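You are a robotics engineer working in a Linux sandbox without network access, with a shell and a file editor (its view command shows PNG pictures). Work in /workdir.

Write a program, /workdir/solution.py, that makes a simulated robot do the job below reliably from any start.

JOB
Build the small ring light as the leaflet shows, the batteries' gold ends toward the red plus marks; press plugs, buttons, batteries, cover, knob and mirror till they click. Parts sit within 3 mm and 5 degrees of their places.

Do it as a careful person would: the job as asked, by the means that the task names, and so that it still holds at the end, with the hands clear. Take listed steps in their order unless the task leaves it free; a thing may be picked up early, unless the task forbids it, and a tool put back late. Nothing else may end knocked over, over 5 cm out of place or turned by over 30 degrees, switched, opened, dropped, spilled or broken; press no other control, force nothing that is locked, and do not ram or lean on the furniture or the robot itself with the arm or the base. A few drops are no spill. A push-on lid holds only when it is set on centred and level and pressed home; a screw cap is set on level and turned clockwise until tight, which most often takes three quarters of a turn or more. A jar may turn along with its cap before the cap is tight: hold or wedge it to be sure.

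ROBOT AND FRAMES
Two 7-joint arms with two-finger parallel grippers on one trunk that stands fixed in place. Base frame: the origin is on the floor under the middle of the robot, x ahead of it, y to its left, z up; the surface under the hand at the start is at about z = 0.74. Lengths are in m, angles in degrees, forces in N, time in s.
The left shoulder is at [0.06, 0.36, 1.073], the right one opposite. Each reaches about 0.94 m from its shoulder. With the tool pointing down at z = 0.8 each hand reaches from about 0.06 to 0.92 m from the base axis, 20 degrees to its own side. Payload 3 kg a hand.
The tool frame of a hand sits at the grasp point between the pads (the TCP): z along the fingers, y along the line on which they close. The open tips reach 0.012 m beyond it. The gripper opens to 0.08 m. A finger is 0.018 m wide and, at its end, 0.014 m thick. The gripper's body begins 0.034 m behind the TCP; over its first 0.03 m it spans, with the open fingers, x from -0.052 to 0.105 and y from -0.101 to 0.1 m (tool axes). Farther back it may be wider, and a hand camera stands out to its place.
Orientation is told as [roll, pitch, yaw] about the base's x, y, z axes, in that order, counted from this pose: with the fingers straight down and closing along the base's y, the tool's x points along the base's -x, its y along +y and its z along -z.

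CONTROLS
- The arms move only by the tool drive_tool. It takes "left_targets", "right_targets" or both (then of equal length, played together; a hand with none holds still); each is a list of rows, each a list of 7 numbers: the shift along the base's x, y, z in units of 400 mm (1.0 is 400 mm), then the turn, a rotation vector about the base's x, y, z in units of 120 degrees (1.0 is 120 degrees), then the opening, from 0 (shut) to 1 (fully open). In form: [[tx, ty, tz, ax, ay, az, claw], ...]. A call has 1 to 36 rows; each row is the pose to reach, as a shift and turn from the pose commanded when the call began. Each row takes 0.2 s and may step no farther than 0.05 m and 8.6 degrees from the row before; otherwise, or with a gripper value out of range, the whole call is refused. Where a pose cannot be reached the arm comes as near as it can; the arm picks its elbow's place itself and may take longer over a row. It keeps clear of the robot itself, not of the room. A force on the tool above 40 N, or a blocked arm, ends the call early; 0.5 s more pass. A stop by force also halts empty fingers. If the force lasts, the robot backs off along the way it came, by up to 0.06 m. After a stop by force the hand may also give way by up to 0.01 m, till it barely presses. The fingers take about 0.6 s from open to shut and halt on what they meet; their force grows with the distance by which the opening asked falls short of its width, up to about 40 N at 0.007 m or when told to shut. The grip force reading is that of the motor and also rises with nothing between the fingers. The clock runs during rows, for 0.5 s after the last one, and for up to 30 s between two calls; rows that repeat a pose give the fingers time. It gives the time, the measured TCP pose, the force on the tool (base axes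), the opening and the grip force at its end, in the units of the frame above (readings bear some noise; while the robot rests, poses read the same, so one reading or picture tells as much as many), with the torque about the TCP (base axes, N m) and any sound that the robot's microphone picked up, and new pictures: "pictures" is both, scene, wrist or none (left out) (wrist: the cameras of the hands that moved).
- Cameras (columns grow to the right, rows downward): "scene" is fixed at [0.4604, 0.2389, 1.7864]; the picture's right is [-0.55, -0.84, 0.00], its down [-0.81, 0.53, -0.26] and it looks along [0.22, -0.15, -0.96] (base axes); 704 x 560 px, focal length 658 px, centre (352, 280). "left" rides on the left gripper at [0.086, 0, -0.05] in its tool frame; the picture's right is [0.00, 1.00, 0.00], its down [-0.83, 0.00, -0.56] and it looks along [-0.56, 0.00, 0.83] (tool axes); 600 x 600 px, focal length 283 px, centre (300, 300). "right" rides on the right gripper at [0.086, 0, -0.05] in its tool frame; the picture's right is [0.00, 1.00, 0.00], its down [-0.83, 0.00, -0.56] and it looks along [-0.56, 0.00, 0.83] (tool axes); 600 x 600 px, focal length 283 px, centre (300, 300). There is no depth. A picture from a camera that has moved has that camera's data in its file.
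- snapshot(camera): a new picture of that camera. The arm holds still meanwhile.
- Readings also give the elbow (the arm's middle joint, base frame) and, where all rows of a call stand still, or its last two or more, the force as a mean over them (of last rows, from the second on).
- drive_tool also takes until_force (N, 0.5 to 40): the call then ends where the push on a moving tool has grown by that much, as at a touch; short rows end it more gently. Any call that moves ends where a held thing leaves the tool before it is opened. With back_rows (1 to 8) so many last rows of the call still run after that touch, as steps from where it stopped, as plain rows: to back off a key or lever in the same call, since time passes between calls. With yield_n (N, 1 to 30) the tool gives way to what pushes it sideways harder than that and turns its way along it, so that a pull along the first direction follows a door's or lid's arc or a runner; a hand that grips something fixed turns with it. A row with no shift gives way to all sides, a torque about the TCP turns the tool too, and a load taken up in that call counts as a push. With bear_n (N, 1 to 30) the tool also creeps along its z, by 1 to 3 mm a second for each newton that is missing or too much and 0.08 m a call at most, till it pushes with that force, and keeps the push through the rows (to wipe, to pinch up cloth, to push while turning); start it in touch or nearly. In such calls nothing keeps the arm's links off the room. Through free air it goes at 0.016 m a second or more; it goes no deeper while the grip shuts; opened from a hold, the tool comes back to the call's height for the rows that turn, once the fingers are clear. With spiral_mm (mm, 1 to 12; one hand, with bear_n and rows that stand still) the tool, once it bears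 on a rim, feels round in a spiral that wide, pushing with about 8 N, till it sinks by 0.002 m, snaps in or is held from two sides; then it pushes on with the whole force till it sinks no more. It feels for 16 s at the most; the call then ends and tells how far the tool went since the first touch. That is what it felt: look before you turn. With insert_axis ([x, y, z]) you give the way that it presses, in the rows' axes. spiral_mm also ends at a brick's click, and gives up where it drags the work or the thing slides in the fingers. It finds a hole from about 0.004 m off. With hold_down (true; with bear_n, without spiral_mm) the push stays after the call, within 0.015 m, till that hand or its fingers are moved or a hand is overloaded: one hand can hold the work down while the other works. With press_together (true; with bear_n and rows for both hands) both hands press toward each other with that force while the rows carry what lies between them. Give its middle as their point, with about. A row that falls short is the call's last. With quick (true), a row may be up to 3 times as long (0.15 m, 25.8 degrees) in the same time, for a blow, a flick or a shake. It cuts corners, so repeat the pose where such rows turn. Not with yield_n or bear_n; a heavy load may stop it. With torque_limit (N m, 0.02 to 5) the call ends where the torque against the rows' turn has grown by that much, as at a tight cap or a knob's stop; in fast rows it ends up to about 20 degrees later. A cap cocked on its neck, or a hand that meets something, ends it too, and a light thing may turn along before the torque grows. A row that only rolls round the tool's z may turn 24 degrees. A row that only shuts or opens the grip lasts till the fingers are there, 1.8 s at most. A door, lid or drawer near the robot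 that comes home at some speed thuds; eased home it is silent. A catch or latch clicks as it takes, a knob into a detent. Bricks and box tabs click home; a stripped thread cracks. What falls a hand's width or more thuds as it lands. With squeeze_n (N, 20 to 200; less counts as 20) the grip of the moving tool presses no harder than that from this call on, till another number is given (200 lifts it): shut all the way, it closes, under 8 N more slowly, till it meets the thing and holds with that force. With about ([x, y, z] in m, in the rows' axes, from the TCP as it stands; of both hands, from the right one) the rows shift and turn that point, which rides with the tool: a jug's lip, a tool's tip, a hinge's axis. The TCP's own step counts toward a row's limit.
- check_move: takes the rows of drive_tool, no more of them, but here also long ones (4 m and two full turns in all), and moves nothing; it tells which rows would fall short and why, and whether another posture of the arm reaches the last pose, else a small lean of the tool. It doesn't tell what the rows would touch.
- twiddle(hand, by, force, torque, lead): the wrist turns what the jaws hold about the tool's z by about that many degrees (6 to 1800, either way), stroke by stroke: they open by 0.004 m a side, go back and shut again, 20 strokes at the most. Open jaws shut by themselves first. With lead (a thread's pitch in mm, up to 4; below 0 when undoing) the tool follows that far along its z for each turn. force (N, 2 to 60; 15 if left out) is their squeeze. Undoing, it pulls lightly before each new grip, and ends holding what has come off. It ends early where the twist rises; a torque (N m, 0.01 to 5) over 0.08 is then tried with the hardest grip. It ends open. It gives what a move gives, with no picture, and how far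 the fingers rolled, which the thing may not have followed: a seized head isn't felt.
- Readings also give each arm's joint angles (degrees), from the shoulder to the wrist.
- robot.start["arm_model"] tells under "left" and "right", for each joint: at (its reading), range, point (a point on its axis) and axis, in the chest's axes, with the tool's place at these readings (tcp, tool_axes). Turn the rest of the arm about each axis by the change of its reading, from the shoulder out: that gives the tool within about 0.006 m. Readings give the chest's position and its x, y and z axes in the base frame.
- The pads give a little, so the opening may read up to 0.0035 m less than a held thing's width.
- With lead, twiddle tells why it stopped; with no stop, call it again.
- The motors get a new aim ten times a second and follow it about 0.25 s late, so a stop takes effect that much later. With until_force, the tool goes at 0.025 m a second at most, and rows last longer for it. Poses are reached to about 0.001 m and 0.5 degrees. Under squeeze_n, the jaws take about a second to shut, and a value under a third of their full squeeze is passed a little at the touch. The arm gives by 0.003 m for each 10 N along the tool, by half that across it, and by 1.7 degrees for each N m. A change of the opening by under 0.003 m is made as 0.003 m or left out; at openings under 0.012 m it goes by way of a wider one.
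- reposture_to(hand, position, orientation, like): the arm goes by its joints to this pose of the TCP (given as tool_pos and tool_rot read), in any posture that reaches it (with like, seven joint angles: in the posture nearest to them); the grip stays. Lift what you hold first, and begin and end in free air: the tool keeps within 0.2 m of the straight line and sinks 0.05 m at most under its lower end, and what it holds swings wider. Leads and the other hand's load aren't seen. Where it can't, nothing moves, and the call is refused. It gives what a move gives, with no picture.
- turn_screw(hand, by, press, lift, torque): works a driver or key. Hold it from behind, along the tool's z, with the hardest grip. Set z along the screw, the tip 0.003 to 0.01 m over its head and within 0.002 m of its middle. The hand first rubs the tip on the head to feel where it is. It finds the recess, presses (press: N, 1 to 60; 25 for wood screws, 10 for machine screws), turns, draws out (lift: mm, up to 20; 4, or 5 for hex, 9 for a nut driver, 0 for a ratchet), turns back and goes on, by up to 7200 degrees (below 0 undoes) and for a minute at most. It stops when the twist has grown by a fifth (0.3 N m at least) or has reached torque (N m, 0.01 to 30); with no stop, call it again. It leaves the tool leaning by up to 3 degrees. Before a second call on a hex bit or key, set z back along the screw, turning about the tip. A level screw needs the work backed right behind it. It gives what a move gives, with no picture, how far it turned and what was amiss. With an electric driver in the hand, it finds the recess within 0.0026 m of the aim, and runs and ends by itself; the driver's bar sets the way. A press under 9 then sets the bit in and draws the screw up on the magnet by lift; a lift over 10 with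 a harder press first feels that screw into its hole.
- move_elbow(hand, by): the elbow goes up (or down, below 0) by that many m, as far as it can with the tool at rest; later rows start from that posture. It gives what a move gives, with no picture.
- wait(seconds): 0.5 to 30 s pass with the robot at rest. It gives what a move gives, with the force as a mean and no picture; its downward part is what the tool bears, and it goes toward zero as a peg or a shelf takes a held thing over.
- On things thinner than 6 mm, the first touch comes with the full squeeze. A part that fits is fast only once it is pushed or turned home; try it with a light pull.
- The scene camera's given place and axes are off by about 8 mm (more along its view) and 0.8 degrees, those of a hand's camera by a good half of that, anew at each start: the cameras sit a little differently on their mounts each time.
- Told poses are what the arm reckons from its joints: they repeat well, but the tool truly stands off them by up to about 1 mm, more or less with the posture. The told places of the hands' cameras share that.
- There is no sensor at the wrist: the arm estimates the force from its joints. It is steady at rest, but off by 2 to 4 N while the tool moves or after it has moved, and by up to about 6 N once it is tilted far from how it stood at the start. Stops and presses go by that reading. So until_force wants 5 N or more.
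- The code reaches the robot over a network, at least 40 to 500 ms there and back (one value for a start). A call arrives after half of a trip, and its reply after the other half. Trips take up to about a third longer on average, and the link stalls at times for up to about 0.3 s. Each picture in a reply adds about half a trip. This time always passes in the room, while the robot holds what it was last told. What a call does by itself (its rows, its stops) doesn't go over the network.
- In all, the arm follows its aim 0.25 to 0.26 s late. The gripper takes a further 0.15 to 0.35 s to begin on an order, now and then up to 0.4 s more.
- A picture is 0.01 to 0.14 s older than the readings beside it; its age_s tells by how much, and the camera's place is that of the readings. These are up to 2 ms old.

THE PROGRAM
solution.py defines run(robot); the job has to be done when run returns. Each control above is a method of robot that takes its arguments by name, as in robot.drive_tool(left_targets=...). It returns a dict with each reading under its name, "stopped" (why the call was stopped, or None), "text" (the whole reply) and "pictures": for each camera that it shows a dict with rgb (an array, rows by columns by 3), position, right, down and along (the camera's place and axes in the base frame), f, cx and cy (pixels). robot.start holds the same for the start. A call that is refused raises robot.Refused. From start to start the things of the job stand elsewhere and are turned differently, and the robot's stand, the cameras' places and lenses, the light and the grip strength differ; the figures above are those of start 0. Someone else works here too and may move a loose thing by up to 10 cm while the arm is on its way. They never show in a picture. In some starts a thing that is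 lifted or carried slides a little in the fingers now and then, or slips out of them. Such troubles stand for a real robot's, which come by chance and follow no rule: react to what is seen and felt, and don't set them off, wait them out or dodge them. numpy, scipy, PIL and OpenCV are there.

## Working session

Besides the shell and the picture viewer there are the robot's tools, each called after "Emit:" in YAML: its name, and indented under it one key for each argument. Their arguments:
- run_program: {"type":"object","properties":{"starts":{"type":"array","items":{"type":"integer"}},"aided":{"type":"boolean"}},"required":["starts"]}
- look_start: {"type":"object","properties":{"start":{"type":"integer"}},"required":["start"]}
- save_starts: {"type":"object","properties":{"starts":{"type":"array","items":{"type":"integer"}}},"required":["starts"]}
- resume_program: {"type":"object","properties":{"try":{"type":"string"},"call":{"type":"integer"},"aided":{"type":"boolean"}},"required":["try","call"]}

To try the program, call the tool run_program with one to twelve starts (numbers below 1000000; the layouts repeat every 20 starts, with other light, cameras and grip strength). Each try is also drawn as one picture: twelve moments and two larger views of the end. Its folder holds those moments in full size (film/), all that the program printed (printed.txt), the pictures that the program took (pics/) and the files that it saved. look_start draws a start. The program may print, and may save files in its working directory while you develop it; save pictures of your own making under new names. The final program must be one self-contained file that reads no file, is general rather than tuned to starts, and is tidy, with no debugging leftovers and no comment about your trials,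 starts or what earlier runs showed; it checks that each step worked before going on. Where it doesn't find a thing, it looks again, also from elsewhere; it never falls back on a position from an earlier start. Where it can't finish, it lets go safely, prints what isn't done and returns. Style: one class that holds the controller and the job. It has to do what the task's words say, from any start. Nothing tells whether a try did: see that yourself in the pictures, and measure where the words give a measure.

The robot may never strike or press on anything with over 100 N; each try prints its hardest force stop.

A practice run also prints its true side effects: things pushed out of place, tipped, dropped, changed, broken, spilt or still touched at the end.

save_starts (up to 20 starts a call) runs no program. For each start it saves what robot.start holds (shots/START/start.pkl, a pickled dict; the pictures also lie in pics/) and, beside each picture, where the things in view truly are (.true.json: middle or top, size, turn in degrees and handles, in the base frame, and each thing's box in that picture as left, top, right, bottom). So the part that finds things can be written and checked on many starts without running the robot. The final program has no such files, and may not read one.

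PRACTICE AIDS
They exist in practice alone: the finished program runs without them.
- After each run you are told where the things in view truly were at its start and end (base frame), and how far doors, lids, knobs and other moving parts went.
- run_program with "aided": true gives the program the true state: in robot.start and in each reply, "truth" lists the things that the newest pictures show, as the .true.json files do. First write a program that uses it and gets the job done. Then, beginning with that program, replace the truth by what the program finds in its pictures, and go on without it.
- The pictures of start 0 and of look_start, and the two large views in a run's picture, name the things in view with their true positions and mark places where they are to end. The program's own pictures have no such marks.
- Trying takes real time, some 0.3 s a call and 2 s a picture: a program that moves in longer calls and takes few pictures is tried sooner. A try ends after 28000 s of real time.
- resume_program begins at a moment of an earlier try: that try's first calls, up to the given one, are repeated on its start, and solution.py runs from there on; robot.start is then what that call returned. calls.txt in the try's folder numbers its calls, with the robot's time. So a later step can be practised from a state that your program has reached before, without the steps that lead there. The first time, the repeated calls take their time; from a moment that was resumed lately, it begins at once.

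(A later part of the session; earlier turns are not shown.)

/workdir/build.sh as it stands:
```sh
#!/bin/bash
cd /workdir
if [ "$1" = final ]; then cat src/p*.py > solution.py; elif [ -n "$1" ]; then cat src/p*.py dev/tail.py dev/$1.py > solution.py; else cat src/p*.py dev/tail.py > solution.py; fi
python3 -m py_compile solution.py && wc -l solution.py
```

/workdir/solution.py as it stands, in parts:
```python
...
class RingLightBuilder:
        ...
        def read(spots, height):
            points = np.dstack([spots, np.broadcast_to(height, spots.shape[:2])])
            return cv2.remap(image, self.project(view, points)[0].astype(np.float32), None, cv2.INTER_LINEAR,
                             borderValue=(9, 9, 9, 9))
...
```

```bash
cd /workdir && cat src/p5_job.py; awk 'length>120' src/*.py; python3 -m pyflakes --version
```

```text
    # ---------------------------------------------------------------- finding things

    def survey(self):
        """Finds the housing, how the cameras sit, the layout of the table and the parts."""
        views, found = [], []
        for hand, side in SIDES.items():
            self.travel(hand, pose(400, 150 * side, 1050), 80)
            views.append(self.look(hand))
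            self.take_white(views[-1])
            found += self.find(views[-1], "housing", np.array([680, 0, self.table]), 300)
        if not found:
            self.search_housing(np.array([680, 0]))
        else:
            self.housing = max(found, key=lambda thing: thing.merit).pose
        over_trays = []
        for hand in ("right", "left"):
            middle = moved(self.housing, (-46, 0, 0))
            self.travel(hand, pose(middle[0] - 110, middle[1] + 250 * SIDES[hand], 980), 80)
            over_trays.append(self.look(hand))
            views += self.calibrate(hand)
        self.chart_table(over_trays + views)
        self.read_plus_marks(views[-5:])
        self.loose = []
        for view, kind in product(over_trays, PARTS):
            if self.missing(kind):
                self.note_parts(view, kind, moved(view.tool, (100, 40 * SIDES[view.hand], 0)))
        self.chart_under_parts()
        self.first_heading = heading(self.housing)

    def calibrate(self, hand):
        """Looks at the housing from several sides to learn how the hand's camera sits."""
        middle = moved(self.housing, (-23, 0, 0))
        views = [self.look_at(hand, middle, height, turn)
                 for height, turn in ((170, -25), (75, -50), (75, 0), (75, 50), (170, 25))]
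        self.rough_mount(hand, views)
        guess = self.find(views[-1], "housing", self.housing[:3, 3], 110)
        housing, support = self.adjust_mount(hand, views, at_height(guess[0].pose if guess else self.housing, TABLE))
        if support < 0.5:
            self.mount[hand] = LENS
            raise RuntimeError("the pictures of the housing do not agree")
        self.housing, self.table = housing, (self.table + housing[2, 3]) / 2
        return views

    def read_plus_marks(self, views):
        """Turns each battery's seat so that the gold end lies toward the red mark."""
        for seat in self.open_seats("battery"):
            spots = moved(self.housing @ seat.pose, [[(0, y, 0) for y in np.arange(5, 12) * side] for side in (-1, 1)])
            tints = [self.tints(view)(spots[..., :2], self.table + 5.7) for view in views]
            at_gold, at_blue = np.sum([likeness(tint, "red").sum(1) for tint in tints], 0)
            if at_blue > at_gold + 2:
                seat.pose = seat.pose @ pose(yaw=180)

    def viewpoints(self, near):
        """Yields pictures and the points they show: first round a point, then all over the table."""
        middle = np.array([620, 0]) if self.housing is None else moved(self.housing, (-46, 0, 0))[:2]
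        tour = [(near, 170, 0), (near, 170, 45), (near, 110, -45)]
        tour += [(middle + (x, y), height, 0) for x, height in ((-10, 240), (-90, 150), (70, 150))
                 for y in (290, 0, -290)]
        for point, height, turn in tour:
            hand = self.held.hand if self.held else min(SIDES, key=lambda h: np.linalg.norm(point - SHOULDERS[h][:2]))
            yield self.look_at(hand, point, height, turn), point

    def search_housing(self, near):
        for view, point in self.viewpoints(near):
            found = self.find(view, "housing", np.r_[point, self.table], 200)
            if found:
                self.housing = at_height(found[0].pose, self.table)
                return
        raise RuntimeError("the housing is nowhere to be seen")

    def search_part(self, kind):
        """Looks for the missing parts of a kind. One may lie on other things, and match less well."""
        for doubt in (0, 0.3):
            for view, point in self.viewpoints(self.last_seen.get(kind, self.housing[:2, 3])):
                self.note_parts(view, kind, point, {-1.2 * PARTS[kind].stand, 0, 14}, doubt)
                if not self.missing(kind):
                    return
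        if not self.lying_about(kind):
            raise RuntimeError(f"a {kind} is nowhere to be seen")

    def refit_housing(self, view):
        hiders = [(SHAPES[self.held.seat.kind], view.tool @ np.linalg.inv(self.held.grip))] if self.held else []
        return self.refit([view], "housing", at_height(self.housing, self.table), (8, 8, 1, 0, 0, 4),
                          (1.5, 1.5, 0.7, 0, 0, 1), hiders=hiders)

    def track_housing(self, view):
        """Corrects the housing's pose from a close picture; returns how far it had shifted.

        Where that picture confirms too little, the hand looks from farther back and then returns.
        """
        hand, seen = view.hand, self.refit_housing(view)
        if seen.support < 0.7:
            frame, opening = self.aim[hand], self.opening[hand]
            whole = self.refit_housing(self.look_at(hand, moved(self.housing, (-23, 0, 0)), 110))
            seen = whole if whole.support > seen.support else seen
            self.travel(hand, frame, opening)
        if seen.support < 0.45:
            self.search_housing(self.housing[:2, 3])
            raise RuntimeError("the housing was not where it had been")
        shift, self.housing = np.linalg.norm(seen.step[[0, 1, 5]]), seen.pose
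        return shift

    def track_part(self, views, part):
        """Measures a loose part from close pictures; it may lie higher or lower along its line of sight."""
        axes, long = part.pose[:3, :3], PARTS[part.kind].period > 0
        starts = [np.r_[part.sight @ axes * rise, 0, 0, 0] for rise in (0, -7, 7, 14, 21)]
        if part.kind in ("board", "diffuser"):
            starts += [(66 * (np.cos(a) - 1), 66 * np.sin(a), 0, 0, 0, np.degrees(a)) for a in (0.14, -0.14)]
        seen = self.refit(views, part.kind, part.pose, (8, 8, 10, 5 * long, 5 * long, 6), (4, 4, 0.6, 0, 0, 4),
                          starts, axes=axes)
        if part.kind in self.fallen:
            seen = self.refit_fallen(views, part, seen)
        self.last_seen[part.kind] = part.pose[:2, 3]
        if seen.support < 0.5 or seen.pose[2, 3] < self.table - 3:
            self.forget(part)
            raise RuntimeError(f"the {part.kind} was not where it had been")
        part.pose = seen.pose

    def refit_fallen(self, views, part, seen):
        """Improves on a fit where a part lies askew on other things, on its side or upside down."""
        kind, half = part.kind, PARTS[part.kind].high / 2
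        if seen.support < 0.8:
            centre = pose(*moved(part.pose, (0, 0, half)), heading(part.pose))
            tilts = [(0, 0), *polar(90 if kind in TUMBLERS else 14, np.arange(0, 360, 45))]
            frames = [nudged(centre, np.r_[part.sight * rise, tilt, 0]) @ pose(z=-half)
                      for rise in (-7, 0, 7, 14, 21) for tilt in tilts]
            best = max((self.fit(views, kind, frame, (8, 8, 8, 20, 20, 8), (12, 8, 5, 3, 2, 1.5), axes=frame[:3, :3])
                        for frame in frames), key=lambda fit: fit.support)
            seen = best if best.support > max(seen.support + 0.08, 0.6) else seen
        if kind in TUMBLERS and sum(self.wrong_way_up(view, seen) for view in views) > 0:
            seen.pose = seen.pose @ pose(z=2 * half, roll=180)
        return seen

    def wrong_way_up(self, view, part):
        """How much a picture speaks for a round part's top and underside having been mistaken."""
        sight = (np.linalg.inv(part.pose) @ view.tool @ self.mount[view.hand])[:3, 3]
        facing = sight[2] / np.linalg.norm(sight)
        level = PARTS[part.kind].high * (facing > 0)
        points = moved(part.pose, [disc(radius, level, level, sides=6) for radius in (1.5, 6.5)])
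        middle, ring = np.median(self.tints(view)(points[..., :2], points[..., 2]), 1)
        underside = likeness(ring, "gold") > 0.5 if part.kind == "plug" else middle[2] < ring[2] - 0.4
        return facing if underside else -facing

    def track_held(self, view):
        """Measures how the part sits between the fingers."""
        held = self.held
        starts = [(x, 0, z, 0, pitch, 0) for x, z, pitch in
                  ((0, 0, 0), (0, -3, 0), (0, -6, 0), (0, 3, 0), (4, 0, 0), (-4, 0, 0), (0, 0, 7), (0, 0, -7))]
        seen = self.refit([view], held.seat.kind, view.tool @ np.linalg.inv(held.grip), (4, 0.6, 5, 1, 8, 4),
                          (1, 0.3, 0.3, 0.3, 0.5, 1), starts, axes=view.tool[:3, :3])
        if seen.support > 0.35:
            held.grip = np.linalg.inv(seen.pose) @ view.tool

    # ---------------------------------------------------------------- handling

    def grasp(self, hand, frame, gap, slack=2.5):
        """Goes down round a thing and takes hold of it, at most some slack short of the frame."""
        self.move(hand, at_height(frame, max(self.table + CARRY - 15, frame[2, 3] + 18)), rest=1)
        with suppress(RuntimeError):
            self.move(hand, frame, rest=2, until_force=12)
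        short = self.measured(hand)[2, 3] - frame[2, 3]
        if short > slack:
            raise RuntimeError("a finger landed on something")
        self.move(hand, frame if short < 2.5 else pose(z=short + 1) @ frame, 0, rest=3)
        if abs(self.gap(hand) - gap) > 1.5:
            raise RuntimeError(f"the fingers closed to {self.gap(hand):.1f} mm instead of {gap} mm")

    @contextmanager
    def trying(self, frame):
        """If what is done within goes amiss, later plans shun this frame of the hand."""
        self.failed_grasps.append(frame)
        yield
        self.failed_grasps.pop()

    def let_go(self, hand, opening):
        self.held = None
        self.move(hand, self.aim[hand], opening, rest=2)
        self.rise(hand)

    def bring_housing_near(self, kind):
        """Slides the housing by its ring or its battery box to where the hands reach its seats."""
        slide = self.best_slide(kind)
        if not slide.any():
            return
        _, hand, grip, gap = self.way_to_slide(slide, self.finger_room("housing", self.housing))
        stages = [nudged(self.housing, slide * share) @ grip for share in STAGES]
        self.travel(hand, self.above(self.housing @ grip), gap + MARGIN)
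        if self.track_housing(self.look(hand)) > 15:
            raise RuntimeError("the housing was not where it had been")
        with self.trying(self.housing @ grip):
            self.grasp(hand, self.housing @ grip, gap)
        try:
            for frame in stages:
                self.move(hand, at_height(frame, self.aim[hand][2, 3]), rest=1, until_force=15)
        finally:
            frame = self.measured(hand) @ np.linalg.inv(grip)
            self.housing = pose(*frame[:2, 3], self.table, heading(frame))
        self.let_go(hand, gap + MARGIN)
        self.track_housing(self.look(hand))

    def pick(self, plan):
        """Looks at a part from close by and takes it, unless it lies otherwise than the plan had it."""
        part, hand, known = plan.part, plan.hand, PARTS[plan.part.kind]
        above, views = self.above(plan.lying @ plan.grip), []
        aside = min((pose(-8) @ above @ pose(y=y) for y in (45, -45)), key=lambda frame: self.effort(hand, frame))
        with self.trying(plan.lying @ plan.grip):
            for frame in (aside, above):
                self.travel(hand, frame, known.gap + MARGIN)
                views.append(self.look(hand))
            self.track_part(views, part)
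        lying = max(level_poses(part.kind, part.pose), key=lambda frame: frame[:3, 0] @ plan.lying[:3, 0])
        frame, room = lying @ plan.grip, self.finger_room(part.kind, part.pose)
        play = 1 if part.kind == "diffuser" else 2.5  # at one of its seats a finger must pass the battery box
        cost, x, y = min((self.effort(hand, frame @ pose(x, y), known.gap + MARGIN, room) + abs(x) + abs(y) / 4, x, y)
                         for x in (0, play, -play) for y in (0, 2, -2))
        shift, turn = (lying - plan.lying)[:3, 3], wrapped(heading(lying) - heading(plan.lying))
        if cost == np.inf or np.linalg.norm(shift * (1, 1, 3)) > 12 or abs(turn) > 25:
            return
        with self.trying(frame):
            self.grasp(hand, frame @ pose(x, y), known.gap, 8 if slant(part.pose) > 12 else 2.5)
        self.forget(part)
        self.held = Record(hand=hand, seat=plan.seat, grip=leaning_grip(part, plan.grip @ pose(x), frame),
                           makeshift=plan.makeshift, tries=0)
        self.rise(hand)

    def check_hold(self):
        """Notes that the part is lost if it is no longer between the fingers."""
        held = self.held
        if held and self.gap(held.hand) < PARTS[held.seat.kind].gap - 4:
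            self.last_seen[held.seat.kind] = self.measured(held.hand)[:2, 3]
            self.fallen.add(held.seat.kind)
            self.held = None
        return self.held is not None

    def set_down(self):
        """Puts the held part on free ground, to be taken anew; one that topples has to be found again."""
        held, lying = self.held, self.free_spot(self.held)
        kind, topples = held.seat.kind, slant(held.grip) > 24 and not held.makeshift
        self.travel(held.hand, self.above(lying @ held.grip))
        if not topples:
            self.track_held(self.look(held.hand))
        self.last_seen[kind] = lying[:2, 3]
        if not self.attempt(lambda: self.lower(held.hand, lying @ held.grip, 6, most=3)):
            return self.set_down_here()
        if not topples:
            self.loose.append(Record(kind=kind, pose=lying, sight=np.array([0, 0, 1])))
        self.let_go(held.hand, PARTS[kind].gap + MARGIN)

    def set_down_here(self):
        """Lowers the held part with a level hand onto whatever is below it, and lets go."""
        hand = self.held.hand
        self.rise(hand)
        self.lower(hand, pose(*self.aim[hand][:2, 3], self.table + 15, heading(self.aim[hand])), CARRY - 20, most=3)
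        self.let_go(hand, self.gap(hand) + MARGIN)

    def place(self):
        """Puts the held part into its seat, or down where another grip can get it there."""
        held, hand, seat, known = self.held, self.held.hand, self.held.seat, PARTS[self.held.seat.kind]
        cost, seated = self.way_to_seat(hand, seat, held.grip)
        if cost == np.inf or held.makeshift or held.tries > 2 or slant(held.grip) > 12:
            return self.set_down()
        self.travel(hand, self.above(self.housing @ seated @ held.grip))
        view = self.look(hand)
        if not self.check_hold():
            raise RuntimeError(f"the {seat.kind} slipped out")
        self.track_held(view)
        if self.track_housing(view) > 8 or slant(held.grip) > 12:
            return
        held.tries += 1
        goal = self.housing @ seated @ held.grip
        crowded = seat.kind == "battery" and len(self.open_seats("battery")) == 1
        depth = 10 if crowded else known.snug  # a finger lands on the other battery
        start = max(HOUSING_TOP - seat.pose[2, 3], depth + 3)
        for offset in [(0, 0), *polar(0.4 + 0.7 * held.tries, np.arange(0, 360, 60) + 30 * held.tries)]:
            short = self.lower(hand, pose(*offset) @ goal, start, known.snug, 27 if known.snug else 4)
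            if self.clicked or short < depth + 1.5:
                break
            start = short + 3
        else:
            raise RuntimeError(f"the {seat.kind} does not go into its seat")
        self.let_go(hand, known.release)
        if known.snug and not self.clicked:
            self.press_home(hand, seat, seated)
        seat.filled = self.clicked if known.snug else self.lies_in(hand, seat)
        if not seat.filled:
            self.last_seen[seat.kind] = goal[:2, 3]
            raise RuntimeError(f"the {seat.kind} is not home")

    def press_home(self, hand, seat, seated):
        """Presses on a part with the fingertips till it clicks."""
        top = self.housing @ seated @ pose(z=corners_of(SHAPES[seat.kind])[:, 2].max() + 12)
        goal = pose(*top[:3, 3], heading(self.aim[hand]))
        self.move(hand, self.above(goal), 9.5 if seat.kind == "plug" else 0, rest=3)
        self.lower(hand, goal, 14, 10, 36)
        self.rise(hand)

    def lies_in(self, hand, seat):
        """Whether a picture shows a part level in its seat."""
        view = self.look(hand)
        housing = self.fit([view], "housing", self.housing, (2, 2, 0.7, 0, 0, 1), (5, 3, 2, 1.5),
                           [(SHAPES[seat.kind], self.housing @ seat.pose)])
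        seen = self.fit([view], seat.kind, housing.pose @ seat.pose, (2, 2, 2, 2, 2, 2), (5, 3, 2, 1.5))
        return seen.support > 0.3 and np.linalg.norm(seen.step[:3]) < 3 and np.linalg.norm(seen.step[3:]) < 4

    # ---------------------------------------------------------------- the job

    def advance(self):
        """Does the next small step of the job."""
        if self.first_heading is None:
            return self.survey()
        kind = self.open_seats()[0].kind
        self.tops = np.maximum(self.fixed, self.heights() - 4)
        if self.check_hold():
            return self.place()
        if self.missing(kind):
            self.search_part(kind)
        self.bring_housing_near(kind)
        self.pick(self.plan(kind))

    def get_clear(self):
        """Lifts the hands off the work, without anything but the part that is being carried."""
        self.check_hold()
        for hand in SIDES:
            if self.opening[hand] == 0 and not (self.held and self.held.hand == hand) and self.gap(hand) > 3:
                self.move(hand, self.aim[hand], self.gap(hand) + MARGIN, rest=2)
            self.rise(hand)

    def attempt(self, *steps):
        """Does some steps in turn; returns whether they all went through."""
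        try:
            for step in steps:
                step()
        except (RuntimeError, ValueError, cv2.error, self.robot.Refused) as trouble:
            print(f"Trouble: {trouble}.")
            return False
        return True

    def build(self):
        """Works till all seats are filled or it gets no farther; then lets go, draws back and reports."""
        while self.open_seats() and self.idle < PATIENCE:
            left = len(self.open_seats())
            self.attempt(self.get_clear, self.advance)
            self.idle = 0 if len(self.open_seats()) < left else self.idle + 1
        for way in (self.set_down, self.set_down_here):
            if self.attempt(self.get_clear) and self.held:
                self.attempt(way)
        for hand in SIDES:
            self.attempt(lambda: self.park(hand))
        missing = [seat.kind for seat in self.open_seats()]
        print("Not done: " + ", ".join(missing) + "." if missing else "The ring light is built.")


def run(robot):
    RingLightBuilder(robot).build()
python3.13: No module named pyflakes
```

```bash
cd /workdir && ./build.sh final && python3 - <<'E'
import ast,re,collections
s=open('solution.py').read(); t=ast.parse(s)
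names=[]
for n in ast.walk(t):
    if isinstance(n,(ast.FunctionDef,ast.ClassDef)): names.append(n.name)
for n in t.body:
    if isinstance(n,ast.Assign):
        for x in ast.walk(n):
            if isinstance(x,ast.Name) and isinstance(x.ctx,ast.Store): names.append(x.id)
    if isinstance(n,(ast.Import,ast.ImportFrom)):
        names+= [a.asname or a.name for a in n.names]
print([n for n in set(names) if len(re.findall(r'\b'+n+r'\b',s))<2])
for f in ast.walk(t):
    if isinstance(f,ast.FunctionDef):
        st={x.id for x in ast.walk(f) if isinstance(x,ast.Name) and isinstance(x.ctx,ast.Store)}|{a.arg for a in f.args.args}
        ld={x.id for x in ast.walk(f) if isinstance(x,ast.Name) and isinstance(x.ctx,ast.Load)}
        u=st-ld-{'_','self'}
        if u: print(f.name,u)
attrs=collections.Counter(re.findall(r'self\.(\w+)',s)); print([a for a,c in attrs.items() if c<2 and 'def '+a not in s])
print(re.findall(r'open\(|truth|pickle|imwrite|\.save',s))
E
tail -5 solution.py; cp solution.py old/final_a.py
```

```text
1304 solution.py
['run', '__init__']
facts {'release', 'gap', 'seats', 'low', 'stand', 'snug', 'colours', 'period', 'grip', 'turn', 'high'}
[]
[]
        print("Not done: " + ", ".join(missing) + "." if missing else "The ring light is built.")


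def run(robot):
    RingLightBuilder(robot).build()
```

Emit:
run_program:
  starts: [332,333,334,335,336,337,338,339,340,341,342,343]

```text
start 332: the program ran to its end; ended at 811 s after 550 calls; force stops 0; side effects: none; picture: runs/039_start332/film.png
truly, at the start (base frame, m): ring light housing middle [0.523, 0.06, 0.753], turned -90.0 degrees; curved lamp board middle [0.609, 0.359, 0.757], turned -92.0 degrees; curved diffuser middle [0.639, -0.233, 0.75], turned -77.0 degrees; curved lamp board middle [0.552, 0.361, 0.757], turned -92.0 degrees; curved diffuser middle [0.583, -0.246, 0.75], turned -77.0 degrees; curved lamp board middle [0.494, 0.363, 0.757], turned -92.0 degrees; curved diffuser middle [0.526, -0.258, 0.75], turned -77.0 degrees; link plug middle [0.607, 0.229, 0.748], turned -92.0 degrees; lock button middle [0.613, -0.106, 0.749], turned -77.0 degrees; link plug middle [0.555, 0.231, 0.748], turned -92.0 degrees; lock button middle [0.559, -0.118, 0.749], turned -77.0 degrees; link plug middle [0.503, 0.233, 0.748], turned -92.0 degrees; lock button middle [0.505, -0.13, 0.749], turned -77.0 degrees; blue battery middle [0.419, 0.399, 0.755], turned -92.0 degrees; blue battery middle [0.416, 0.314, 0.755], turned -92.0 degrees; battery cover middle [0.468, -0.305, 0.749], turned -77.0 degrees
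truly, at the end (base frame, m): ring light housing middle [0.583, 0.069, 0.753], turned -90.0 degrees; curved diffuser middle [0.656, 0.116, 0.754], turned -29.0 degrees; curved diffuser middle [0.656, 0.022, 0.754], turned -150.0 degrees; curved diffuser middle [0.575, 0.069, 0.754], turned 90.0 degrees; link plug middle [0.695, 0.069, 0.752], turned -75.0 degrees; lock button middle [0.596, 0.126, 0.766], turned -62.0 degrees; link plug middle [0.596, 0.012, 0.752], turned 165.0 degrees; lock button middle [0.695, 0.069, 0.766], turned -77.0 degrees; link plug middle [0.596, 0.126, 0.752], turned -131.0 degrees; lock button middle [0.596, 0.012, 0.766], turned -77.0 degrees; blue battery middle [0.508, 0.068, 0.757], turned -90.0 degrees; battery cover middle [0.517, 0.069, 0.764], turned -90.0 degrees; dimmer knob middle [0.473, 0.068, 0.757], turned -77.0 degrees; small round mirror middle [0.629, 0.069, 0.757], turned -77.0 degrees; left ring light part tray middle [0.516, 0.321, 0.746], turned -92.0 degrees; right ring light part tray middle [0.539, -0.212, 0.746], turned -77.0 degrees
Trouble: the pictures of the housing do not agree.
The ring light is built.

start 333: the program ran to its end; ended at 894 s after 562 calls; force stops 0; side effects: none; picture: runs/039_start333/film.png
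truly, at the start (base frame, m): ring light housing middle [0.62, 0.047, 0.753], turned -93.0 degrees; curved lamp board middle [0.729, 0.372, 0.757], turned -96.0 degrees; curved diffuser middle [0.713, -0.264, 0.75], turned -91.0 degrees; curved lamp board middle [0.672, 0.377, 0.757], turned -96.0 degrees; curved diffuser middle [0.655, -0.263, 0.75], turned -91.0 degrees; curved lamp board middle [0.614, 0.383, 0.757], turned -96.0 degrees; curved diffuser middle [0.597, -0.261, 0.75], turned -91.0 degrees; link plug middle [0.718, 0.242, 0.748], turned -96.0 degrees; lock button middle [0.718, -0.134, 0.749], turned -91.0 degrees; link plug middle [0.667, 0.247, 0.748], turned -96.0 degrees; lock button middle [0.663, -0.133, 0.749], turned -91.0 degrees; link plug middle [0.615, 0.252, 0.748], turned -96.0 degrees; lock button middle [0.608, -0.131, 0.749], turned -91.0 degrees; blue battery middle [0.541, 0.423, 0.755], turned -96.0 degrees; blue battery middle [0.533, 0.339, 0.755], turned -96.0 degrees; battery cover middle [0.529, -0.292, 0.749], turned -91.0 degrees
truly, at the end (base frame, m): ring light housing middle [0.614, 0.047, 0.753], turned -93.0 degrees; curved lamp board middle [0.685, -0.004, 0.75], turned -153.0 degrees; curved diffuser middle [0.69, 0.09, 0.754], turned -33.0 degrees; curved diffuser middle [0.606, 0.048, 0.754], turned 87.0 degrees; curved diffuser middle [0.685, -0.003, 0.754], turned -153.0 degrees; link plug middle [0.624, -0.011, 0.752], turned 158.0 degrees; lock button middle [0.624, -0.011, 0.766], turned -80.0 degrees; link plug middle [0.726, 0.041, 0.753], turned -82.0 degrees; lock button middle [0.63, 0.104, 0.766], turned -79.0 degrees; link plug middle [0.63, 0.104, 0.753], turned -143.0 degrees; lock button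 middle [0.726, 0.041, 0.766], turned -79.0 degrees; blue battery middle [0.539, 0.051, 0.757], turned -93.0 degrees; battery cover middle [0.548, 0.051, 0.764], turned -93.0 degrees; dimmer knob middle [0.504, 0.053, 0.757], turned -83.0 degrees; small round mirror middle [0.66, 0.045, 0.757], turned -80.0 degrees; left ring light part tray middle [0.633, 0.339, 0.746], turned -96.0 degrees
Trouble: the mirror was not where it had been.
The ring light is built.

start 334: the program ran to its end; ended at 860 s after 537 calls; force stops 0; side effects: none; picture: runs/039_start334/film.png
truly, at the start (base frame, m): ring light housing middle [0.639, 0.036, 0.753], turned 75.0 degrees; curved lamp board middle [0.73, 0.385, 0.757], turned -98.0 degrees; curved diffuser middle [0.719, -0.281, 0.75], turned -86.0 degrees; curved lamp board middle [0.673, 0.393, 0.757], turned -98.0 degrees; curved diffuser middle [0.661, -0.285, 0.75], turned -86.0 degrees; curved lamp board middle [0.615, 0.401, 0.757], turned -98.0 degrees; curved diffuser middle [0.603, -0.289, 0.75], turned -86.0 degrees; link plug middle [0.714, 0.256, 0.748], turned -98.0 degrees; lock button middle [0.712, -0.151, 0.749], turned -86.0 degrees; link plug middle [0.663, 0.263, 0.748], turned -98.0 degrees; lock button middle [0.657, -0.155, 0.749], turned -86.0 degrees; link plug middle [0.611, 0.27, 0.748], turned -98.0 degrees; lock button middle [0.602, -0.159, 0.749], turned -86.0 degrees; blue battery middle [0.544, 0.444, 0.755], turned -98.0 degrees; blue battery middle [0.533, 0.36, 0.755], turned -98.0 degrees; battery cover middle [0.538, -0.326, 0.749], turned -86.0 degrees
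truly, at the end (base frame, m): ring light housing middle [0.635, 0.035, 0.753], turned 76.0 degrees; curved diffuser middle [0.576, 0.098, 0.754], turned 16.0 degrees; curved diffuser middle [0.553, 0.008, 0.754], turned 136.0 degrees; curved diffuser middle [0.643, 0.033, 0.754], turned -104.0 degrees; lock button middle [0.636, 0.094, 0.766], turned -55.0 degrees; link plug middle [0.636, 0.094, 0.752], turned -37.0 degrees; lock button middle [0.526, 0.063, 0.766], turned -55.0 degrees; lock button middle [0.608, -0.017, 0.766], turned -55.0 degrees; blue battery middle [0.708, 0.017, 0.757], turned 76.0 degrees; blue battery middle [0.69, 0.021, 0.757], turned 76.0 degrees; battery cover middle [0.699, 0.019, 0.764], turned -104.0 degrees; dimmer knob middle [0.742, 0.008, 0.757], turned -97.0 degrees; small round mirror middle [0.59, 0.047, 0.757], turned -55.0 degrees; left ring light part tray middle [0.633, 0.356, 0.746], turned -98.0 degrees; right ring light part tray middle [0.623, -0.246, 0.746], turned -86.0 degrees
The ring light is built.

start 335: the program ran to its end; ended at 789 s after 533 calls; force stops 0; side effects: none; picture: runs/039_start335/film.png
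truly, at the start (base frame, m): ring light housing middle [0.584, 0.001, 0.753], turned -89.0 degrees; curved lamp board middle [0.674, 0.367, 0.757], turned -82.0 degrees; curved diffuser middle [0.685, -0.301, 0.75], turned -93.0 degrees; curved lamp board middle [0.616, 0.359, 0.757], turned -82.0 degrees; curved diffuser middle [0.627, -0.298, 0.75], turned -93.0 degrees; curved lamp board middle [0.559, 0.352, 0.757], turned -82.0 degrees; curved diffuser middle [0.569, -0.296, 0.75], turned -93.0 degrees; link plug middle [0.693, 0.238, 0.748], turned -82.0 degrees; lock button middle [0.693, -0.172, 0.749], turned -93.0 degrees; link plug middle [0.641, 0.231, 0.748], turned -82.0 degrees; lock button middle [0.638, -0.169, 0.749], turned -93.0 degrees; link plug middle [0.59, 0.225, 0.748], turned -82.0 degrees; lock button middle [0.583, -0.166, 0.749], turned -93.0 degrees; blue battery middle [0.479, 0.374, 0.755], turned -82.0 degrees; blue battery middle [0.49, 0.29, 0.755], turned -82.0 degrees; battery cover middle [0.5, -0.325, 0.749], turned -93.0 degrees
truly, at the end (base frame, m): ring light housing middle [0.576, 0.0, 0.753], turned -89.0 degrees; curved diffuser middle [0.649, 0.048, 0.754], turned -29.0 degrees; curved diffuser middle [0.569, 0.001, 0.754], turned 90.0 degrees; curved diffuser middle [0.65, -0.045, 0.754], turned -149.0 degrees; link plug middle [0.589, 0.058, 0.753], turned -127.0 degrees; lock button middle [0.589, 0.058, 0.766], turned -77.0 degrees; link plug middle [0.59, -0.057, 0.753], turned 165.0 degrees; lock button middle [0.689, 0.002, 0.766], turned -77.0 degrees; link plug middle [0.689, 0.002, 0.753], turned -67.0 degrees; lock button middle [0.59, -0.057, 0.766], turned -76.0 degrees; blue battery middle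 [0.502, -0.001, 0.758], turned -89.0 degrees; battery cover middle [0.511, 0.0, 0.764], turned -89.0 degrees; dimmer knob middle [0.467, -0.001, 0.757], turned -67.0 degrees; small round mirror middle [0.623, 0.001, 0.757], turned -70.0 degrees; left ring light part tray middle [0.588, 0.313, 0.746], turned -83.0 degrees; right ring light part tray middle [0.594, -0.255, 0.746], turned -93.0 degrees
Trouble: the plug was not where it had been.
The ring light is built.

start 336: the program ran to its end; ended at 812 s after 554 calls; force stops 0; side effects: none; picture: runs/039_start336/film.png
truly, at the start (base frame, m): ring light housing middle [0.733, 0.025, 0.753], turned 95.0 degrees; curved lamp board middle [0.759, 0.376, 0.757], turned -84.0 degrees; curved diffuser middle [0.767, -0.272, 0.75], turned -88.0 degrees; curved lamp board middle [0.701, 0.37, 0.757], turned -84.0 degrees; curved diffuser middle [0.709, -0.274, 0.75], turned -88.0 degrees; curved lamp board middle [0.644, 0.363, 0.757], turned -84.0 degrees; curved diffuser middle [0.652, -0.276, 0.75], turned -88.0 degrees; link plug middle [0.775, 0.247, 0.748], turned -84.0 degrees; lock button middle [0.765, -0.142, 0.749], turned -88.0 degrees; link plug middle [0.724, 0.241, 0.748], turned -84.0 degrees; lock button middle [0.71, -0.144, 0.749], turned -88.0 degrees; link plug middle [0.672, 0.235, 0.748], turned -84.0 degrees; lock button middle [0.655, -0.146, 0.749], turned -88.0 degrees; blue battery middle [0.565, 0.387, 0.755], turned -84.0 degrees; blue battery middle [0.574, 0.303, 0.755], turned -84.0 degrees; battery cover middle [0.586, -0.312, 0.749], turned -88.0 degrees
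truly, at the end (base frame, m): ring light housing middle [0.647, 0.024, 0.753], turned 95.0 degrees; curved lamp board middle [0.654, 0.025, 0.75], turned -84.0 degrees; curved diffuser middle [0.57, 0.064, 0.754], turned 35.0 degrees; curved lamp board middle [0.578, -0.029, 0.75], turned 156.0 degrees; curved diffuser middle [0.655, 0.025, 0.754], turned -85.0 degrees; curved diffuser middle [0.578, -0.029, 0.754], turned 156.0 degrees; link plug middle [0.628, 0.08, 0.753], turned 177.0 degrees; lock button middle [0.535, 0.014, 0.766], turned -67.0 degrees; lock button middle [0.639, -0.034, 0.766], turned -68.0 degrees; link plug middle [0.639, -0.034, 0.753], turned -123.0 degrees; lock button middle [0.628, 0.08, 0.766], turned -67.0 degrees; blue battery middle [0.721, 0.031, 0.757], turned 95.0 degrees; blue battery middle [0.703, 0.03, 0.757], turned 94.0 degrees; battery cover middle [0.712, 0.03, 0.764], turned -84.0 degrees; dimmer knob middle [0.756, 0.035, 0.757], turned -63.0 degrees; small round mirror middle [0.601, 0.02, 0.757], turned -68.0 degrees
Trouble: the fingers closed to 0.0 mm instead of 13.2 mm.
Trouble: the battery was not where it had been.
The ring light is built.

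start 337: the program ran to its end; ended at 944 s after 606 calls; force stops 0; side effects: none; picture: runs/039_start337/film.png
truly, at the start (base frame, m): ring light housing middle [0.671, 0.112, 0.753], turned -82.0 degrees; curved lamp board middle [0.78, 0.419, 0.757], turned -92.0 degrees; curved diffuser middle [0.747, -0.224, 0.75], turned -91.0 degrees; curved lamp board middle [0.722, 0.421, 0.757], turned -92.0 degrees; curved diffuser middle [0.689, -0.224, 0.75], turned -91.0 degrees; curved lamp board middle [0.664, 0.423, 0.757], turned -92.0 degrees; curved diffuser middle [0.631, -0.223, 0.75], turned -91.0 degrees; link plug middle [0.778, 0.289, 0.748], turned -92.0 degrees; lock button middle [0.75, -0.094, 0.749], turned -91.0 degrees; link plug middle [0.726, 0.291, 0.748], turned -92.0 degrees; lock button middle [0.695, -0.094, 0.749], turned -91.0 degrees; link plug middle [0.674, 0.293, 0.748], turned -92.0 degrees; lock button middle [0.64, -0.093, 0.749], turned -91.0 degrees; blue battery middle [0.589, 0.458, 0.755], turned -92.0 degrees; blue battery middle [0.587, 0.373, 0.755], turned -92.0 degrees; battery cover middle [0.563, -0.255, 0.749], turned -91.0 degrees
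truly, at the end (base frame, m): ring light housing middle [0.614, 0.063, 0.753], turned -87.0 degrees; curved diffuser middle [0.685, 0.113, 0.754], turned -27.0 degrees; curved diffuser middle [0.607, 0.063, 0.754], turned 93.0 degrees; curved diffuser middle [0.69, 0.02, 0.754], turned -147.0 degrees; link plug middle [0.63, 0.006, 0.752], turned 151.0 degrees; lock button middle [0.63, 0.006, 0.766], turned -73.0 degrees; lock button middle [0.624, 0.121, 0.766], turned -88.0 degrees; link plug middle [0.726, 0.068, 0.752], turned -89.0 degrees; lock button middle [0.726, 0.068, 0.766], turned -73.0 degrees; blue battery middle [0.539, 0.059, 0.757], turned -87.0 degrees; battery cover middle [0.548, 0.06, 0.764], turned -87.0 degrees; dimmer knob middle [0.504, 0.057, 0.757], turned -89.0 degrees; small round mirror middle [0.66, 0.065, 0.757], turned -87.0 degrees; left ring light part tray middle [0.686, 0.38, 0.746], turned -92.0 degrees; right ring light part tray middle [0.654, -0.181, 0.746], turned -91.0 degrees
Trouble: the pictures of the housing do not agree.
The ring light is built.

start 338: the program ran to its end; ended at 821 s after 531 calls; force stops 0; side effects: none; picture: runs/039_start338/film.png
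truly, at the start (base frame, m): ring light housing middle [0.591, 0.178, 0.753], turned -84.0 degrees; curved lamp board middle [0.693, 0.492, 0.757], turned -90.0 degrees; curved diffuser middle [0.661, -0.134, 0.75], turned -90.0 degrees; curved lamp board middle [0.635, 0.493, 0.757], turned -90.0 degrees; curved diffuser middle [0.603, -0.134, 0.75], turned -90.0 degrees; curved lamp board middle [0.577, 0.493, 0.757], turned -90.0 degrees; curved diffuser middle [0.545, -0.135, 0.75], turned -90.0 degrees; link plug middle [0.694, 0.362, 0.748], turned -90.0 degrees; lock button middle [0.662, -0.004, 0.749], turned -90.0 degrees; link plug middle [0.642, 0.363, 0.748], turned -90.0 degrees; lock button middle [0.607, -0.004, 0.749], turned -90.0 degrees; link plug middle [0.59, 0.363, 0.748], turned -90.0 degrees; lock button middle [0.552, -0.004, 0.749], turned -90.0 degrees; blue battery middle [0.501, 0.526, 0.755], turned -90.0 degrees; blue battery middle [0.501, 0.441, 0.755], turned -90.0 degrees; battery cover middle [0.478, -0.168, 0.749], turned -90.0 degrees
truly, at the end (base frame, m): ring light housing middle [0.586, 0.178, 0.753], turned -84.0 degrees; curved diffuser middle [0.578, 0.177, 0.754], turned 97.0 degrees; curved diffuser middle [0.664, 0.14, 0.754], turned -144.0 degrees; curved diffuser middle [0.653, 0.232, 0.754], turned -23.0 degrees; lock button middle [0.593, 0.236, 0.766], turned -82.0 degrees; link plug middle [0.697, 0.19, 0.752], turned -83.0 degrees; lock button middle [0.697, 0.19, 0.766], turned -83.0 degrees; link plug middle [0.593, 0.236, 0.752], turned -143.0 degrees; lock button middle [0.605, 0.122, 0.766], turned -83.0 degrees; blue battery middle [0.512, 0.169, 0.757], turned -84.0 degrees; battery cover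 middle [0.52, 0.17, 0.764], turned -84.0 degrees; dimmer knob middle [0.477, 0.165, 0.757], turned -83.0 degrees; small round mirror middle [0.632, 0.183, 0.757], turned -68.0 degrees; left ring light part tray middle [0.599, 0.451, 0.746], turned -90.0 degrees; right ring light part tray middle [0.568, -0.092, 0.746], turned -90.0 degrees
The ring light is built.

start 339: the program ran to its end; ended at 782 s after 576 calls; force stops 0; side effects: none; picture: runs/039_start339/film.png
truly, at the start (base frame, m): ring light housing middle [0.598, 0.101, 0.753], turned 77.0 degrees; curved lamp board middle [0.667, 0.431, 0.757], turned -88.0 degrees; curved diffuser middle [0.678, -0.284, 0.75], turned -86.0 degrees; curved lamp board middle [0.609, 0.43, 0.757], turned -88.0 degrees; curved diffuser middle [0.62, -0.287, 0.75], turned -86.0 degrees; curved lamp board middle [0.551, 0.428, 0.757], turned -88.0 degrees; curved diffuser middle [0.562, -0.291, 0.75], turned -86.0 degrees; link plug middle [0.673, 0.302, 0.748], turned -88.0 degrees; lock button middle [0.672, -0.154, 0.749], turned -86.0 degrees; link plug middle [0.621, 0.3, 0.748], turned -88.0 degrees; lock button middle [0.617, -0.157, 0.749], turned -86.0 degrees; link plug middle [0.569, 0.299, 0.748], turned -88.0 degrees; lock button middle [0.562, -0.161, 0.749], turned -86.0 degrees; blue battery middle [0.474, 0.459, 0.755], turned -88.0 degrees; blue battery middle [0.477, 0.374, 0.755], turned -88.0 degrees; battery cover middle [0.497, -0.328, 0.749], turned -86.0 degrees
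truly, at the end (base frame, m): ring light housing middle [0.592, 0.1, 0.753], turned 77.0 degrees; curved diffuser middle [0.532, 0.163, 0.754], turned 17.0 degrees; curved diffuser middle [0.6, 0.099, 0.754], turned -103.0 degrees; curved diffuser middle [0.511, 0.072, 0.754], turned 137.0 degrees; link plug middle [0.566, 0.048, 0.752], turned -161.0 degrees; lock button middle [0.566, 0.048, 0.766], turned -57.0 degrees; lock button middle [0.593, 0.159, 0.766], turned -54.0 degrees; lock button middle [0.483, 0.126, 0.766], turned -57.0 degrees; blue battery middle [0.665, 0.083, 0.757], turned 76.0 degrees; blue battery middle [0.647, 0.087, 0.757], turned 76.0 degrees; battery cover middle [0.656, 0.085, 0.764], turned -103.0 degrees; dimmer knob middle [0.699, 0.075, 0.757], turned -86.0 degrees; small round mirror middle [0.547, 0.111, 0.757], turned -55.0 degrees; left ring light part tray middle [0.576, 0.387, 0.746], turned -88.0 degrees; right ring light part tray middle [0.583, -0.248, 0.746], turned -86.0 degrees
The ring light is built.

start 340: the program ran to its end; ended at 840 s after 568 calls; force stops 0; side effects: none; picture: runs/039_start340/film.png
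truly, at the start (base frame, m): ring light housing middle [0.738, 0.167, 0.753], turned -96.0 degrees; curved lamp board middle [0.786, 0.476, 0.757], turned -95.0 degrees; curved diffuser middle [0.771, -0.206, 0.75], turned -87.0 degrees; curved lamp board middle [0.728, 0.481, 0.757], turned -95.0 degrees; curved diffuser middle [0.713, -0.209, 0.75], turned -87.0 degrees; curved lamp board middle [0.671, 0.486, 0.757], turned -95.0 degrees; curved diffuser middle [0.655, -0.212, 0.75], turned -87.0 degrees; link plug middle [0.776, 0.346, 0.748], turned -95.0 degrees; lock button middle [0.766, -0.076, 0.749], turned -87.0 degrees; link plug middle [0.724, 0.351, 0.748], turned -95.0 degrees; lock button middle [0.711, -0.079, 0.749], turned -87.0 degrees; link plug middle [0.672, 0.356, 0.748], turned -95.0 degrees; lock button middle [0.656, -0.082, 0.749], turned -87.0 degrees; blue battery middle [0.598, 0.526, 0.755], turned -95.0 degrees; blue battery middle [0.59, 0.442, 0.755], turned -95.0 degrees; battery cover middle [0.59, -0.249, 0.749], turned -87.0 degrees
truly, at the end (base frame, m): ring light housing middle [0.645, 0.138, 0.753], turned -107.0 degrees; curved diffuser middle [0.729, 0.162, 0.754], turned -46.0 degrees; curved diffuser middle [0.638, 0.141, 0.754], turned 73.0 degrees; curved diffuser middle [0.702, 0.072, 0.754], turned -167.0 degrees; link plug middle [0.752, 0.106, 0.753], turned -113.0 degrees; lock button middle [0.641, 0.079, 0.766], turned -59.0 degrees; lock button middle [0.674, 0.189, 0.766], turned -74.0 degrees; link plug middle [0.641, 0.079, 0.753], turned -51.0 degrees; lock button middle [0.752, 0.106, 0.766], turned -74.0 degrees; blue battery middle [0.573, 0.159, 0.757], turned -106.0 degrees; battery cover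 middle [0.582, 0.157, 0.764], turned -107.0 degrees; dimmer knob middle [0.54, 0.169, 0.757], turned -113.0 degrees; small round mirror middle [0.689, 0.125, 0.757], turned -59.0 degrees; left ring light part tray middle [0.691, 0.442, 0.746], turned -95.0 degrees; right ring light part tray middle [0.676, -0.169, 0.746], turned -87.0 degrees
Trouble: the plug was not where it had been.
The ring light is built.

start 341: the program ran to its end; ended at 728 s after 526 calls; force stops 0; side effects: none; picture: runs/039_start341/film.png
truly, at the start (base frame, m): ring light housing middle [0.608, 0.068, 0.753], turned 101.0 degrees; curved lamp board middle [0.655, 0.392, 0.757], turned -93.0 degrees; curved diffuser middle [0.694, -0.246, 0.75], turned -77.0 degrees; curved lamp board middle [0.597, 0.395, 0.757], turned -93.0 degrees; curved diffuser middle [0.638, -0.259, 0.75], turned -77.0 degrees; curved lamp board middle [0.539, 0.398, 0.757], turned -93.0 degrees; curved diffuser middle [0.581, -0.271, 0.75], turned -77.0 degrees; link plug middle [0.651, 0.262, 0.748], turned -93.0 degrees; lock button middle [0.668, -0.119, 0.749], turned -77.0 degrees; link plug middle [0.599, 0.265, 0.748], turned -93.0 degrees; lock button middle [0.614, -0.131, 0.749], turned -77.0 degrees; link plug middle [0.547, 0.267, 0.748], turned -93.0 degrees; lock button middle [0.561, -0.143, 0.749], turned -77.0 degrees; blue battery middle [0.465, 0.434, 0.755], turned -93.0 degrees; blue battery middle [0.461, 0.349, 0.755], turned -93.0 degrees; battery cover middle [0.523, -0.318, 0.749], turned -77.0 degrees
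truly, at the end (base frame, m): ring light housing middle [0.603, 0.067, 0.753], turned 102.0 degrees; curved diffuser middle [0.61, 0.068, 0.754], turned -77.0 degrees; curved diffuser middle [0.541, 0.005, 0.754], turned 163.0 degrees; curved diffuser middle [0.521, 0.096, 0.754], turned 43.0 degrees; lock button middle [0.577, 0.12, 0.766], turned -50.0 degrees; lock button middle [0.493, 0.043, 0.766], turned -50.0 degrees; link plug middle [0.602, 0.008, 0.752], turned -124.0 degrees; lock button middle [0.602, 0.008, 0.766], turned -65.0 degrees; blue battery middle [0.676, 0.083, 0.757], turned 102.0 degrees; blue battery middle [0.658, 0.079, 0.757], turned 103.0 degrees; battery cover middle [0.667, 0.081, 0.764], turned -78.0 degrees; dimmer knob middle [0.71, 0.09, 0.757], turned -66.0 degrees; small round mirror middle [0.557, 0.057, 0.757], turned -51.0 degrees; left ring light part tray middle [0.56, 0.355, 0.746], turned -93.0 degrees; right ring light part tray middle [0.594, -0.225, 0.746], turned -77.0 degrees
The ring light is built.

start 342: the program ran to its end; ended at 869 s after 549 calls; force stops 0; side effects: none; picture: runs/039_start342/film.png
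truly, at the start (base frame, m): ring light housing middle [0.668, 0.068, 0.753], turned -96.0 degrees; curved lamp board middle [0.723, 0.378, 0.757], turned -92.0 degrees; curved diffuser middle [0.725, -0.278, 0.75], turned -97.0 degrees; curved lamp board middle [0.665, 0.38, 0.757], turned -92.0 degrees; curved diffuser middle [0.668, -0.271, 0.75], turned -97.0 degrees; curved lamp board middle [0.607, 0.382, 0.757], turned -92.0 degrees; curved diffuser middle [0.61, -0.264, 0.75], turned -97.0 degrees; link plug middle [0.719, 0.248, 0.748], turned -92.0 degrees; lock button middle [0.743, -0.149, 0.749], turned -97.0 degrees; link plug middle [0.667, 0.25, 0.748], turned -92.0 degrees; lock button middle [0.688, -0.142, 0.749], turned -97.0 degrees; link plug middle [0.615, 0.252, 0.748], turned -92.0 degrees; lock button middle [0.634, -0.136, 0.749], turned -97.0 degrees; blue battery middle [0.532, 0.418, 0.755], turned -92.0 degrees; blue battery middle [0.529, 0.333, 0.755], turned -92.0 degrees; battery cover middle [0.54, -0.288, 0.749], turned -97.0 degrees
truly, at the end (base frame, m): ring light housing middle [0.599, 0.037, 0.753], turned -96.0 degrees; curved diffuser middle [0.677, 0.075, 0.754], turned -37.0 degrees; curved diffuser middle [0.592, 0.037, 0.754], turned 84.0 degrees; curved diffuser middle [0.667, -0.018, 0.754], turned -156.0 degrees; link plug middle [0.606, -0.022, 0.752], turned -22.0 degrees; lock button middle [0.619, 0.092, 0.766], turned 115.0 degrees; lock button middle [0.711, 0.024, 0.766], turned -88.0 degrees; link plug middle [0.711, 0.024, 0.752], turned -82.0 degrees; lock button middle [0.606, -0.022, 0.766], turned -88.0 degrees; blue battery middle [0.525, 0.045, 0.757], turned -96.0 degrees; battery cover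 middle [0.534, 0.044, 0.764], turned -96.0 degrees; dimmer knob middle [0.49, 0.048, 0.757], turned -83.0 degrees; small round mirror middle [0.645, 0.031, 0.757], turned -88.0 degrees; left ring light part tray middle [0.627, 0.339, 0.746], turned -92.0 degrees; right ring light part tray middle [0.638, -0.225, 0.746], turned -97.0 degrees
Trouble: the right hand did not arrive: stopped in row 3 (right hand): the held thing left the tool; the commanded pose is now the measured one.
The ring light is built.

start 343: the program ran to its end; ended at 771 s after 554 calls; force stops 0; side effects: none; picture: runs/039_start343/film.png
truly, at the start (base frame, m): ring light housing middle [0.711, 0.003, 0.753], turned -73.0 degrees; curved lamp board middle [0.78, 0.372, 0.757], turned -84.0 degrees; curved diffuser middle [0.755, -0.345, 0.75], turned -95.0 degrees; curved lamp board middle [0.722, 0.366, 0.757], turned -84.0 degrees; curved diffuser middle [0.698, -0.34, 0.75], turned -95.0 degrees; curved lamp board middle [0.664, 0.359, 0.757], turned -84.0 degrees; curved diffuser middle [0.64, -0.335, 0.75], turned -95.0 degrees; link plug middle [0.796, 0.243, 0.748], turned -84.0 degrees; lock button middle [0.768, -0.216, 0.749], turned -95.0 degrees; link plug middle [0.744, 0.237, 0.748], turned -84.0 degrees; lock button middle [0.714, -0.211, 0.749], turned -95.0 degrees; link plug middle [0.693, 0.231, 0.748], turned -84.0 degrees; lock button middle [0.659, -0.207, 0.749], turned -95.0 degrees; blue battery middle [0.585, 0.383, 0.755], turned -84.0 degrees; blue battery middle [0.595, 0.299, 0.755], turned -84.0 degrees; battery cover middle [0.57, -0.363, 0.749], turned -95.0 degrees
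truly, at the end (base frame, m): ring light housing middle [0.625, -0.026, 0.753], turned -48.0 degrees; curved diffuser middle [0.649, 0.057, 0.754], turned 12.0 degrees; curved diffuser middle [0.619, -0.031, 0.754], turned 132.0 degrees; curved diffuser middle [0.711, -0.012, 0.754], turned -108.0 degrees; link plug middle [0.673, -0.06, 0.752], turned -147.0 degrees; lock button middle [0.709, 0.049, 0.766], turned -57.0 degrees; link plug middle [0.597, 0.025, 0.753], turned -86.0 degrees; lock button middle [0.597, 0.025, 0.766], turned -68.0 degrees; link plug middle [0.709, 0.049, 0.752], turned -27.0 degrees; lock button middle [0.673, -0.06, 0.766], turned -98.0 degrees; battery cover middle [0.576, -0.07, 0.764], turned -48.0 degrees; dimmer knob middle [0.544, -0.1, 0.757], turned -26.0 degrees; small round mirror middle [0.66, 0.005, 0.757], turned -69.0 degrees; right ring light part tray middle [0.666, -0.296, 0.746], turned -95.0 degrees; left ring light part tray middle [0.692, 0.32, 0.746], turned -83.0 degrees
Trouble: the fingers closed to 0.0 mm instead of 21.1 mm.
Trouble: the button was not where it had been.
The ring light is built.
```

```bash
cd /workdir && ls runs/039_start343 runs/039_start343/film && tail -3 runs/039_start343/calls.txt | cut -c1-300; cat runs/039_start343/printed.txt | cut -c1-400 | tail -5; ls dev
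```

```text
runs/039_start343:
calls.txt
film
film.png
pics
printed.txt
solution.py

runs/039_start343/film:
00_0s.png
01_32s.png
02_85s.png
03_109s.png
04_138s.png
05_194s.png
06_241s.png
07_331s.png
08_412s.png
09_508s.png
10_698s.png
11_771s.png
552 767.1 s drive_tool
553 768.3 s drive_tool
554 770.5 s reposture_to
Trouble: the fingers closed to 0.0 mm instead of 21.1 mm.
Trouble: the button was not where it had been.
The ring light is built.
ba.py
base.py
c1.py
core0.py
d1.py
d2.py
d3.py
d4.py
d5.py
d6.py
d7.py
d8.py
d9.py
drop.py
e1.py
e10.py
e11.py
e12.py
e13.py
e14.py
e15.py
e16.py
e17.py
e18.py
e19.py
e2.py
e20.py
e21.py
e22.py
e23.py
e24.py
e25.py
e26.py
e3.py
e4.py
e5.py
e6.py
ed.py
flip.py
geo.py
mover.py
o1.py
o2.py
o3.py
o4.py
rec1.py
short.py
show.py
slides.py
t0.py
t1.py
t2.py
t3.py
t4.py
t5.py
t6.py
t7.py
t8.py
tail.py
u0.py
u1.py
u10.py
u11.py
u12.py
u13.py
u14.py
u2.py
u3.py
u4.py
u5.py
u6.py
u7.py
u8.py
u9.py
vv.py
w1.py
w10.py
w11.py
w12.py
w13.py
w2.py
w3.py
w4.py
w5.py
w6.py
w7.py
w8.py
w9.py
x1.py
y1.py
y2.py
y3.py
y4.py
z1.py
z2.py
z3.py
z4.py
z5.py
z6.py
```

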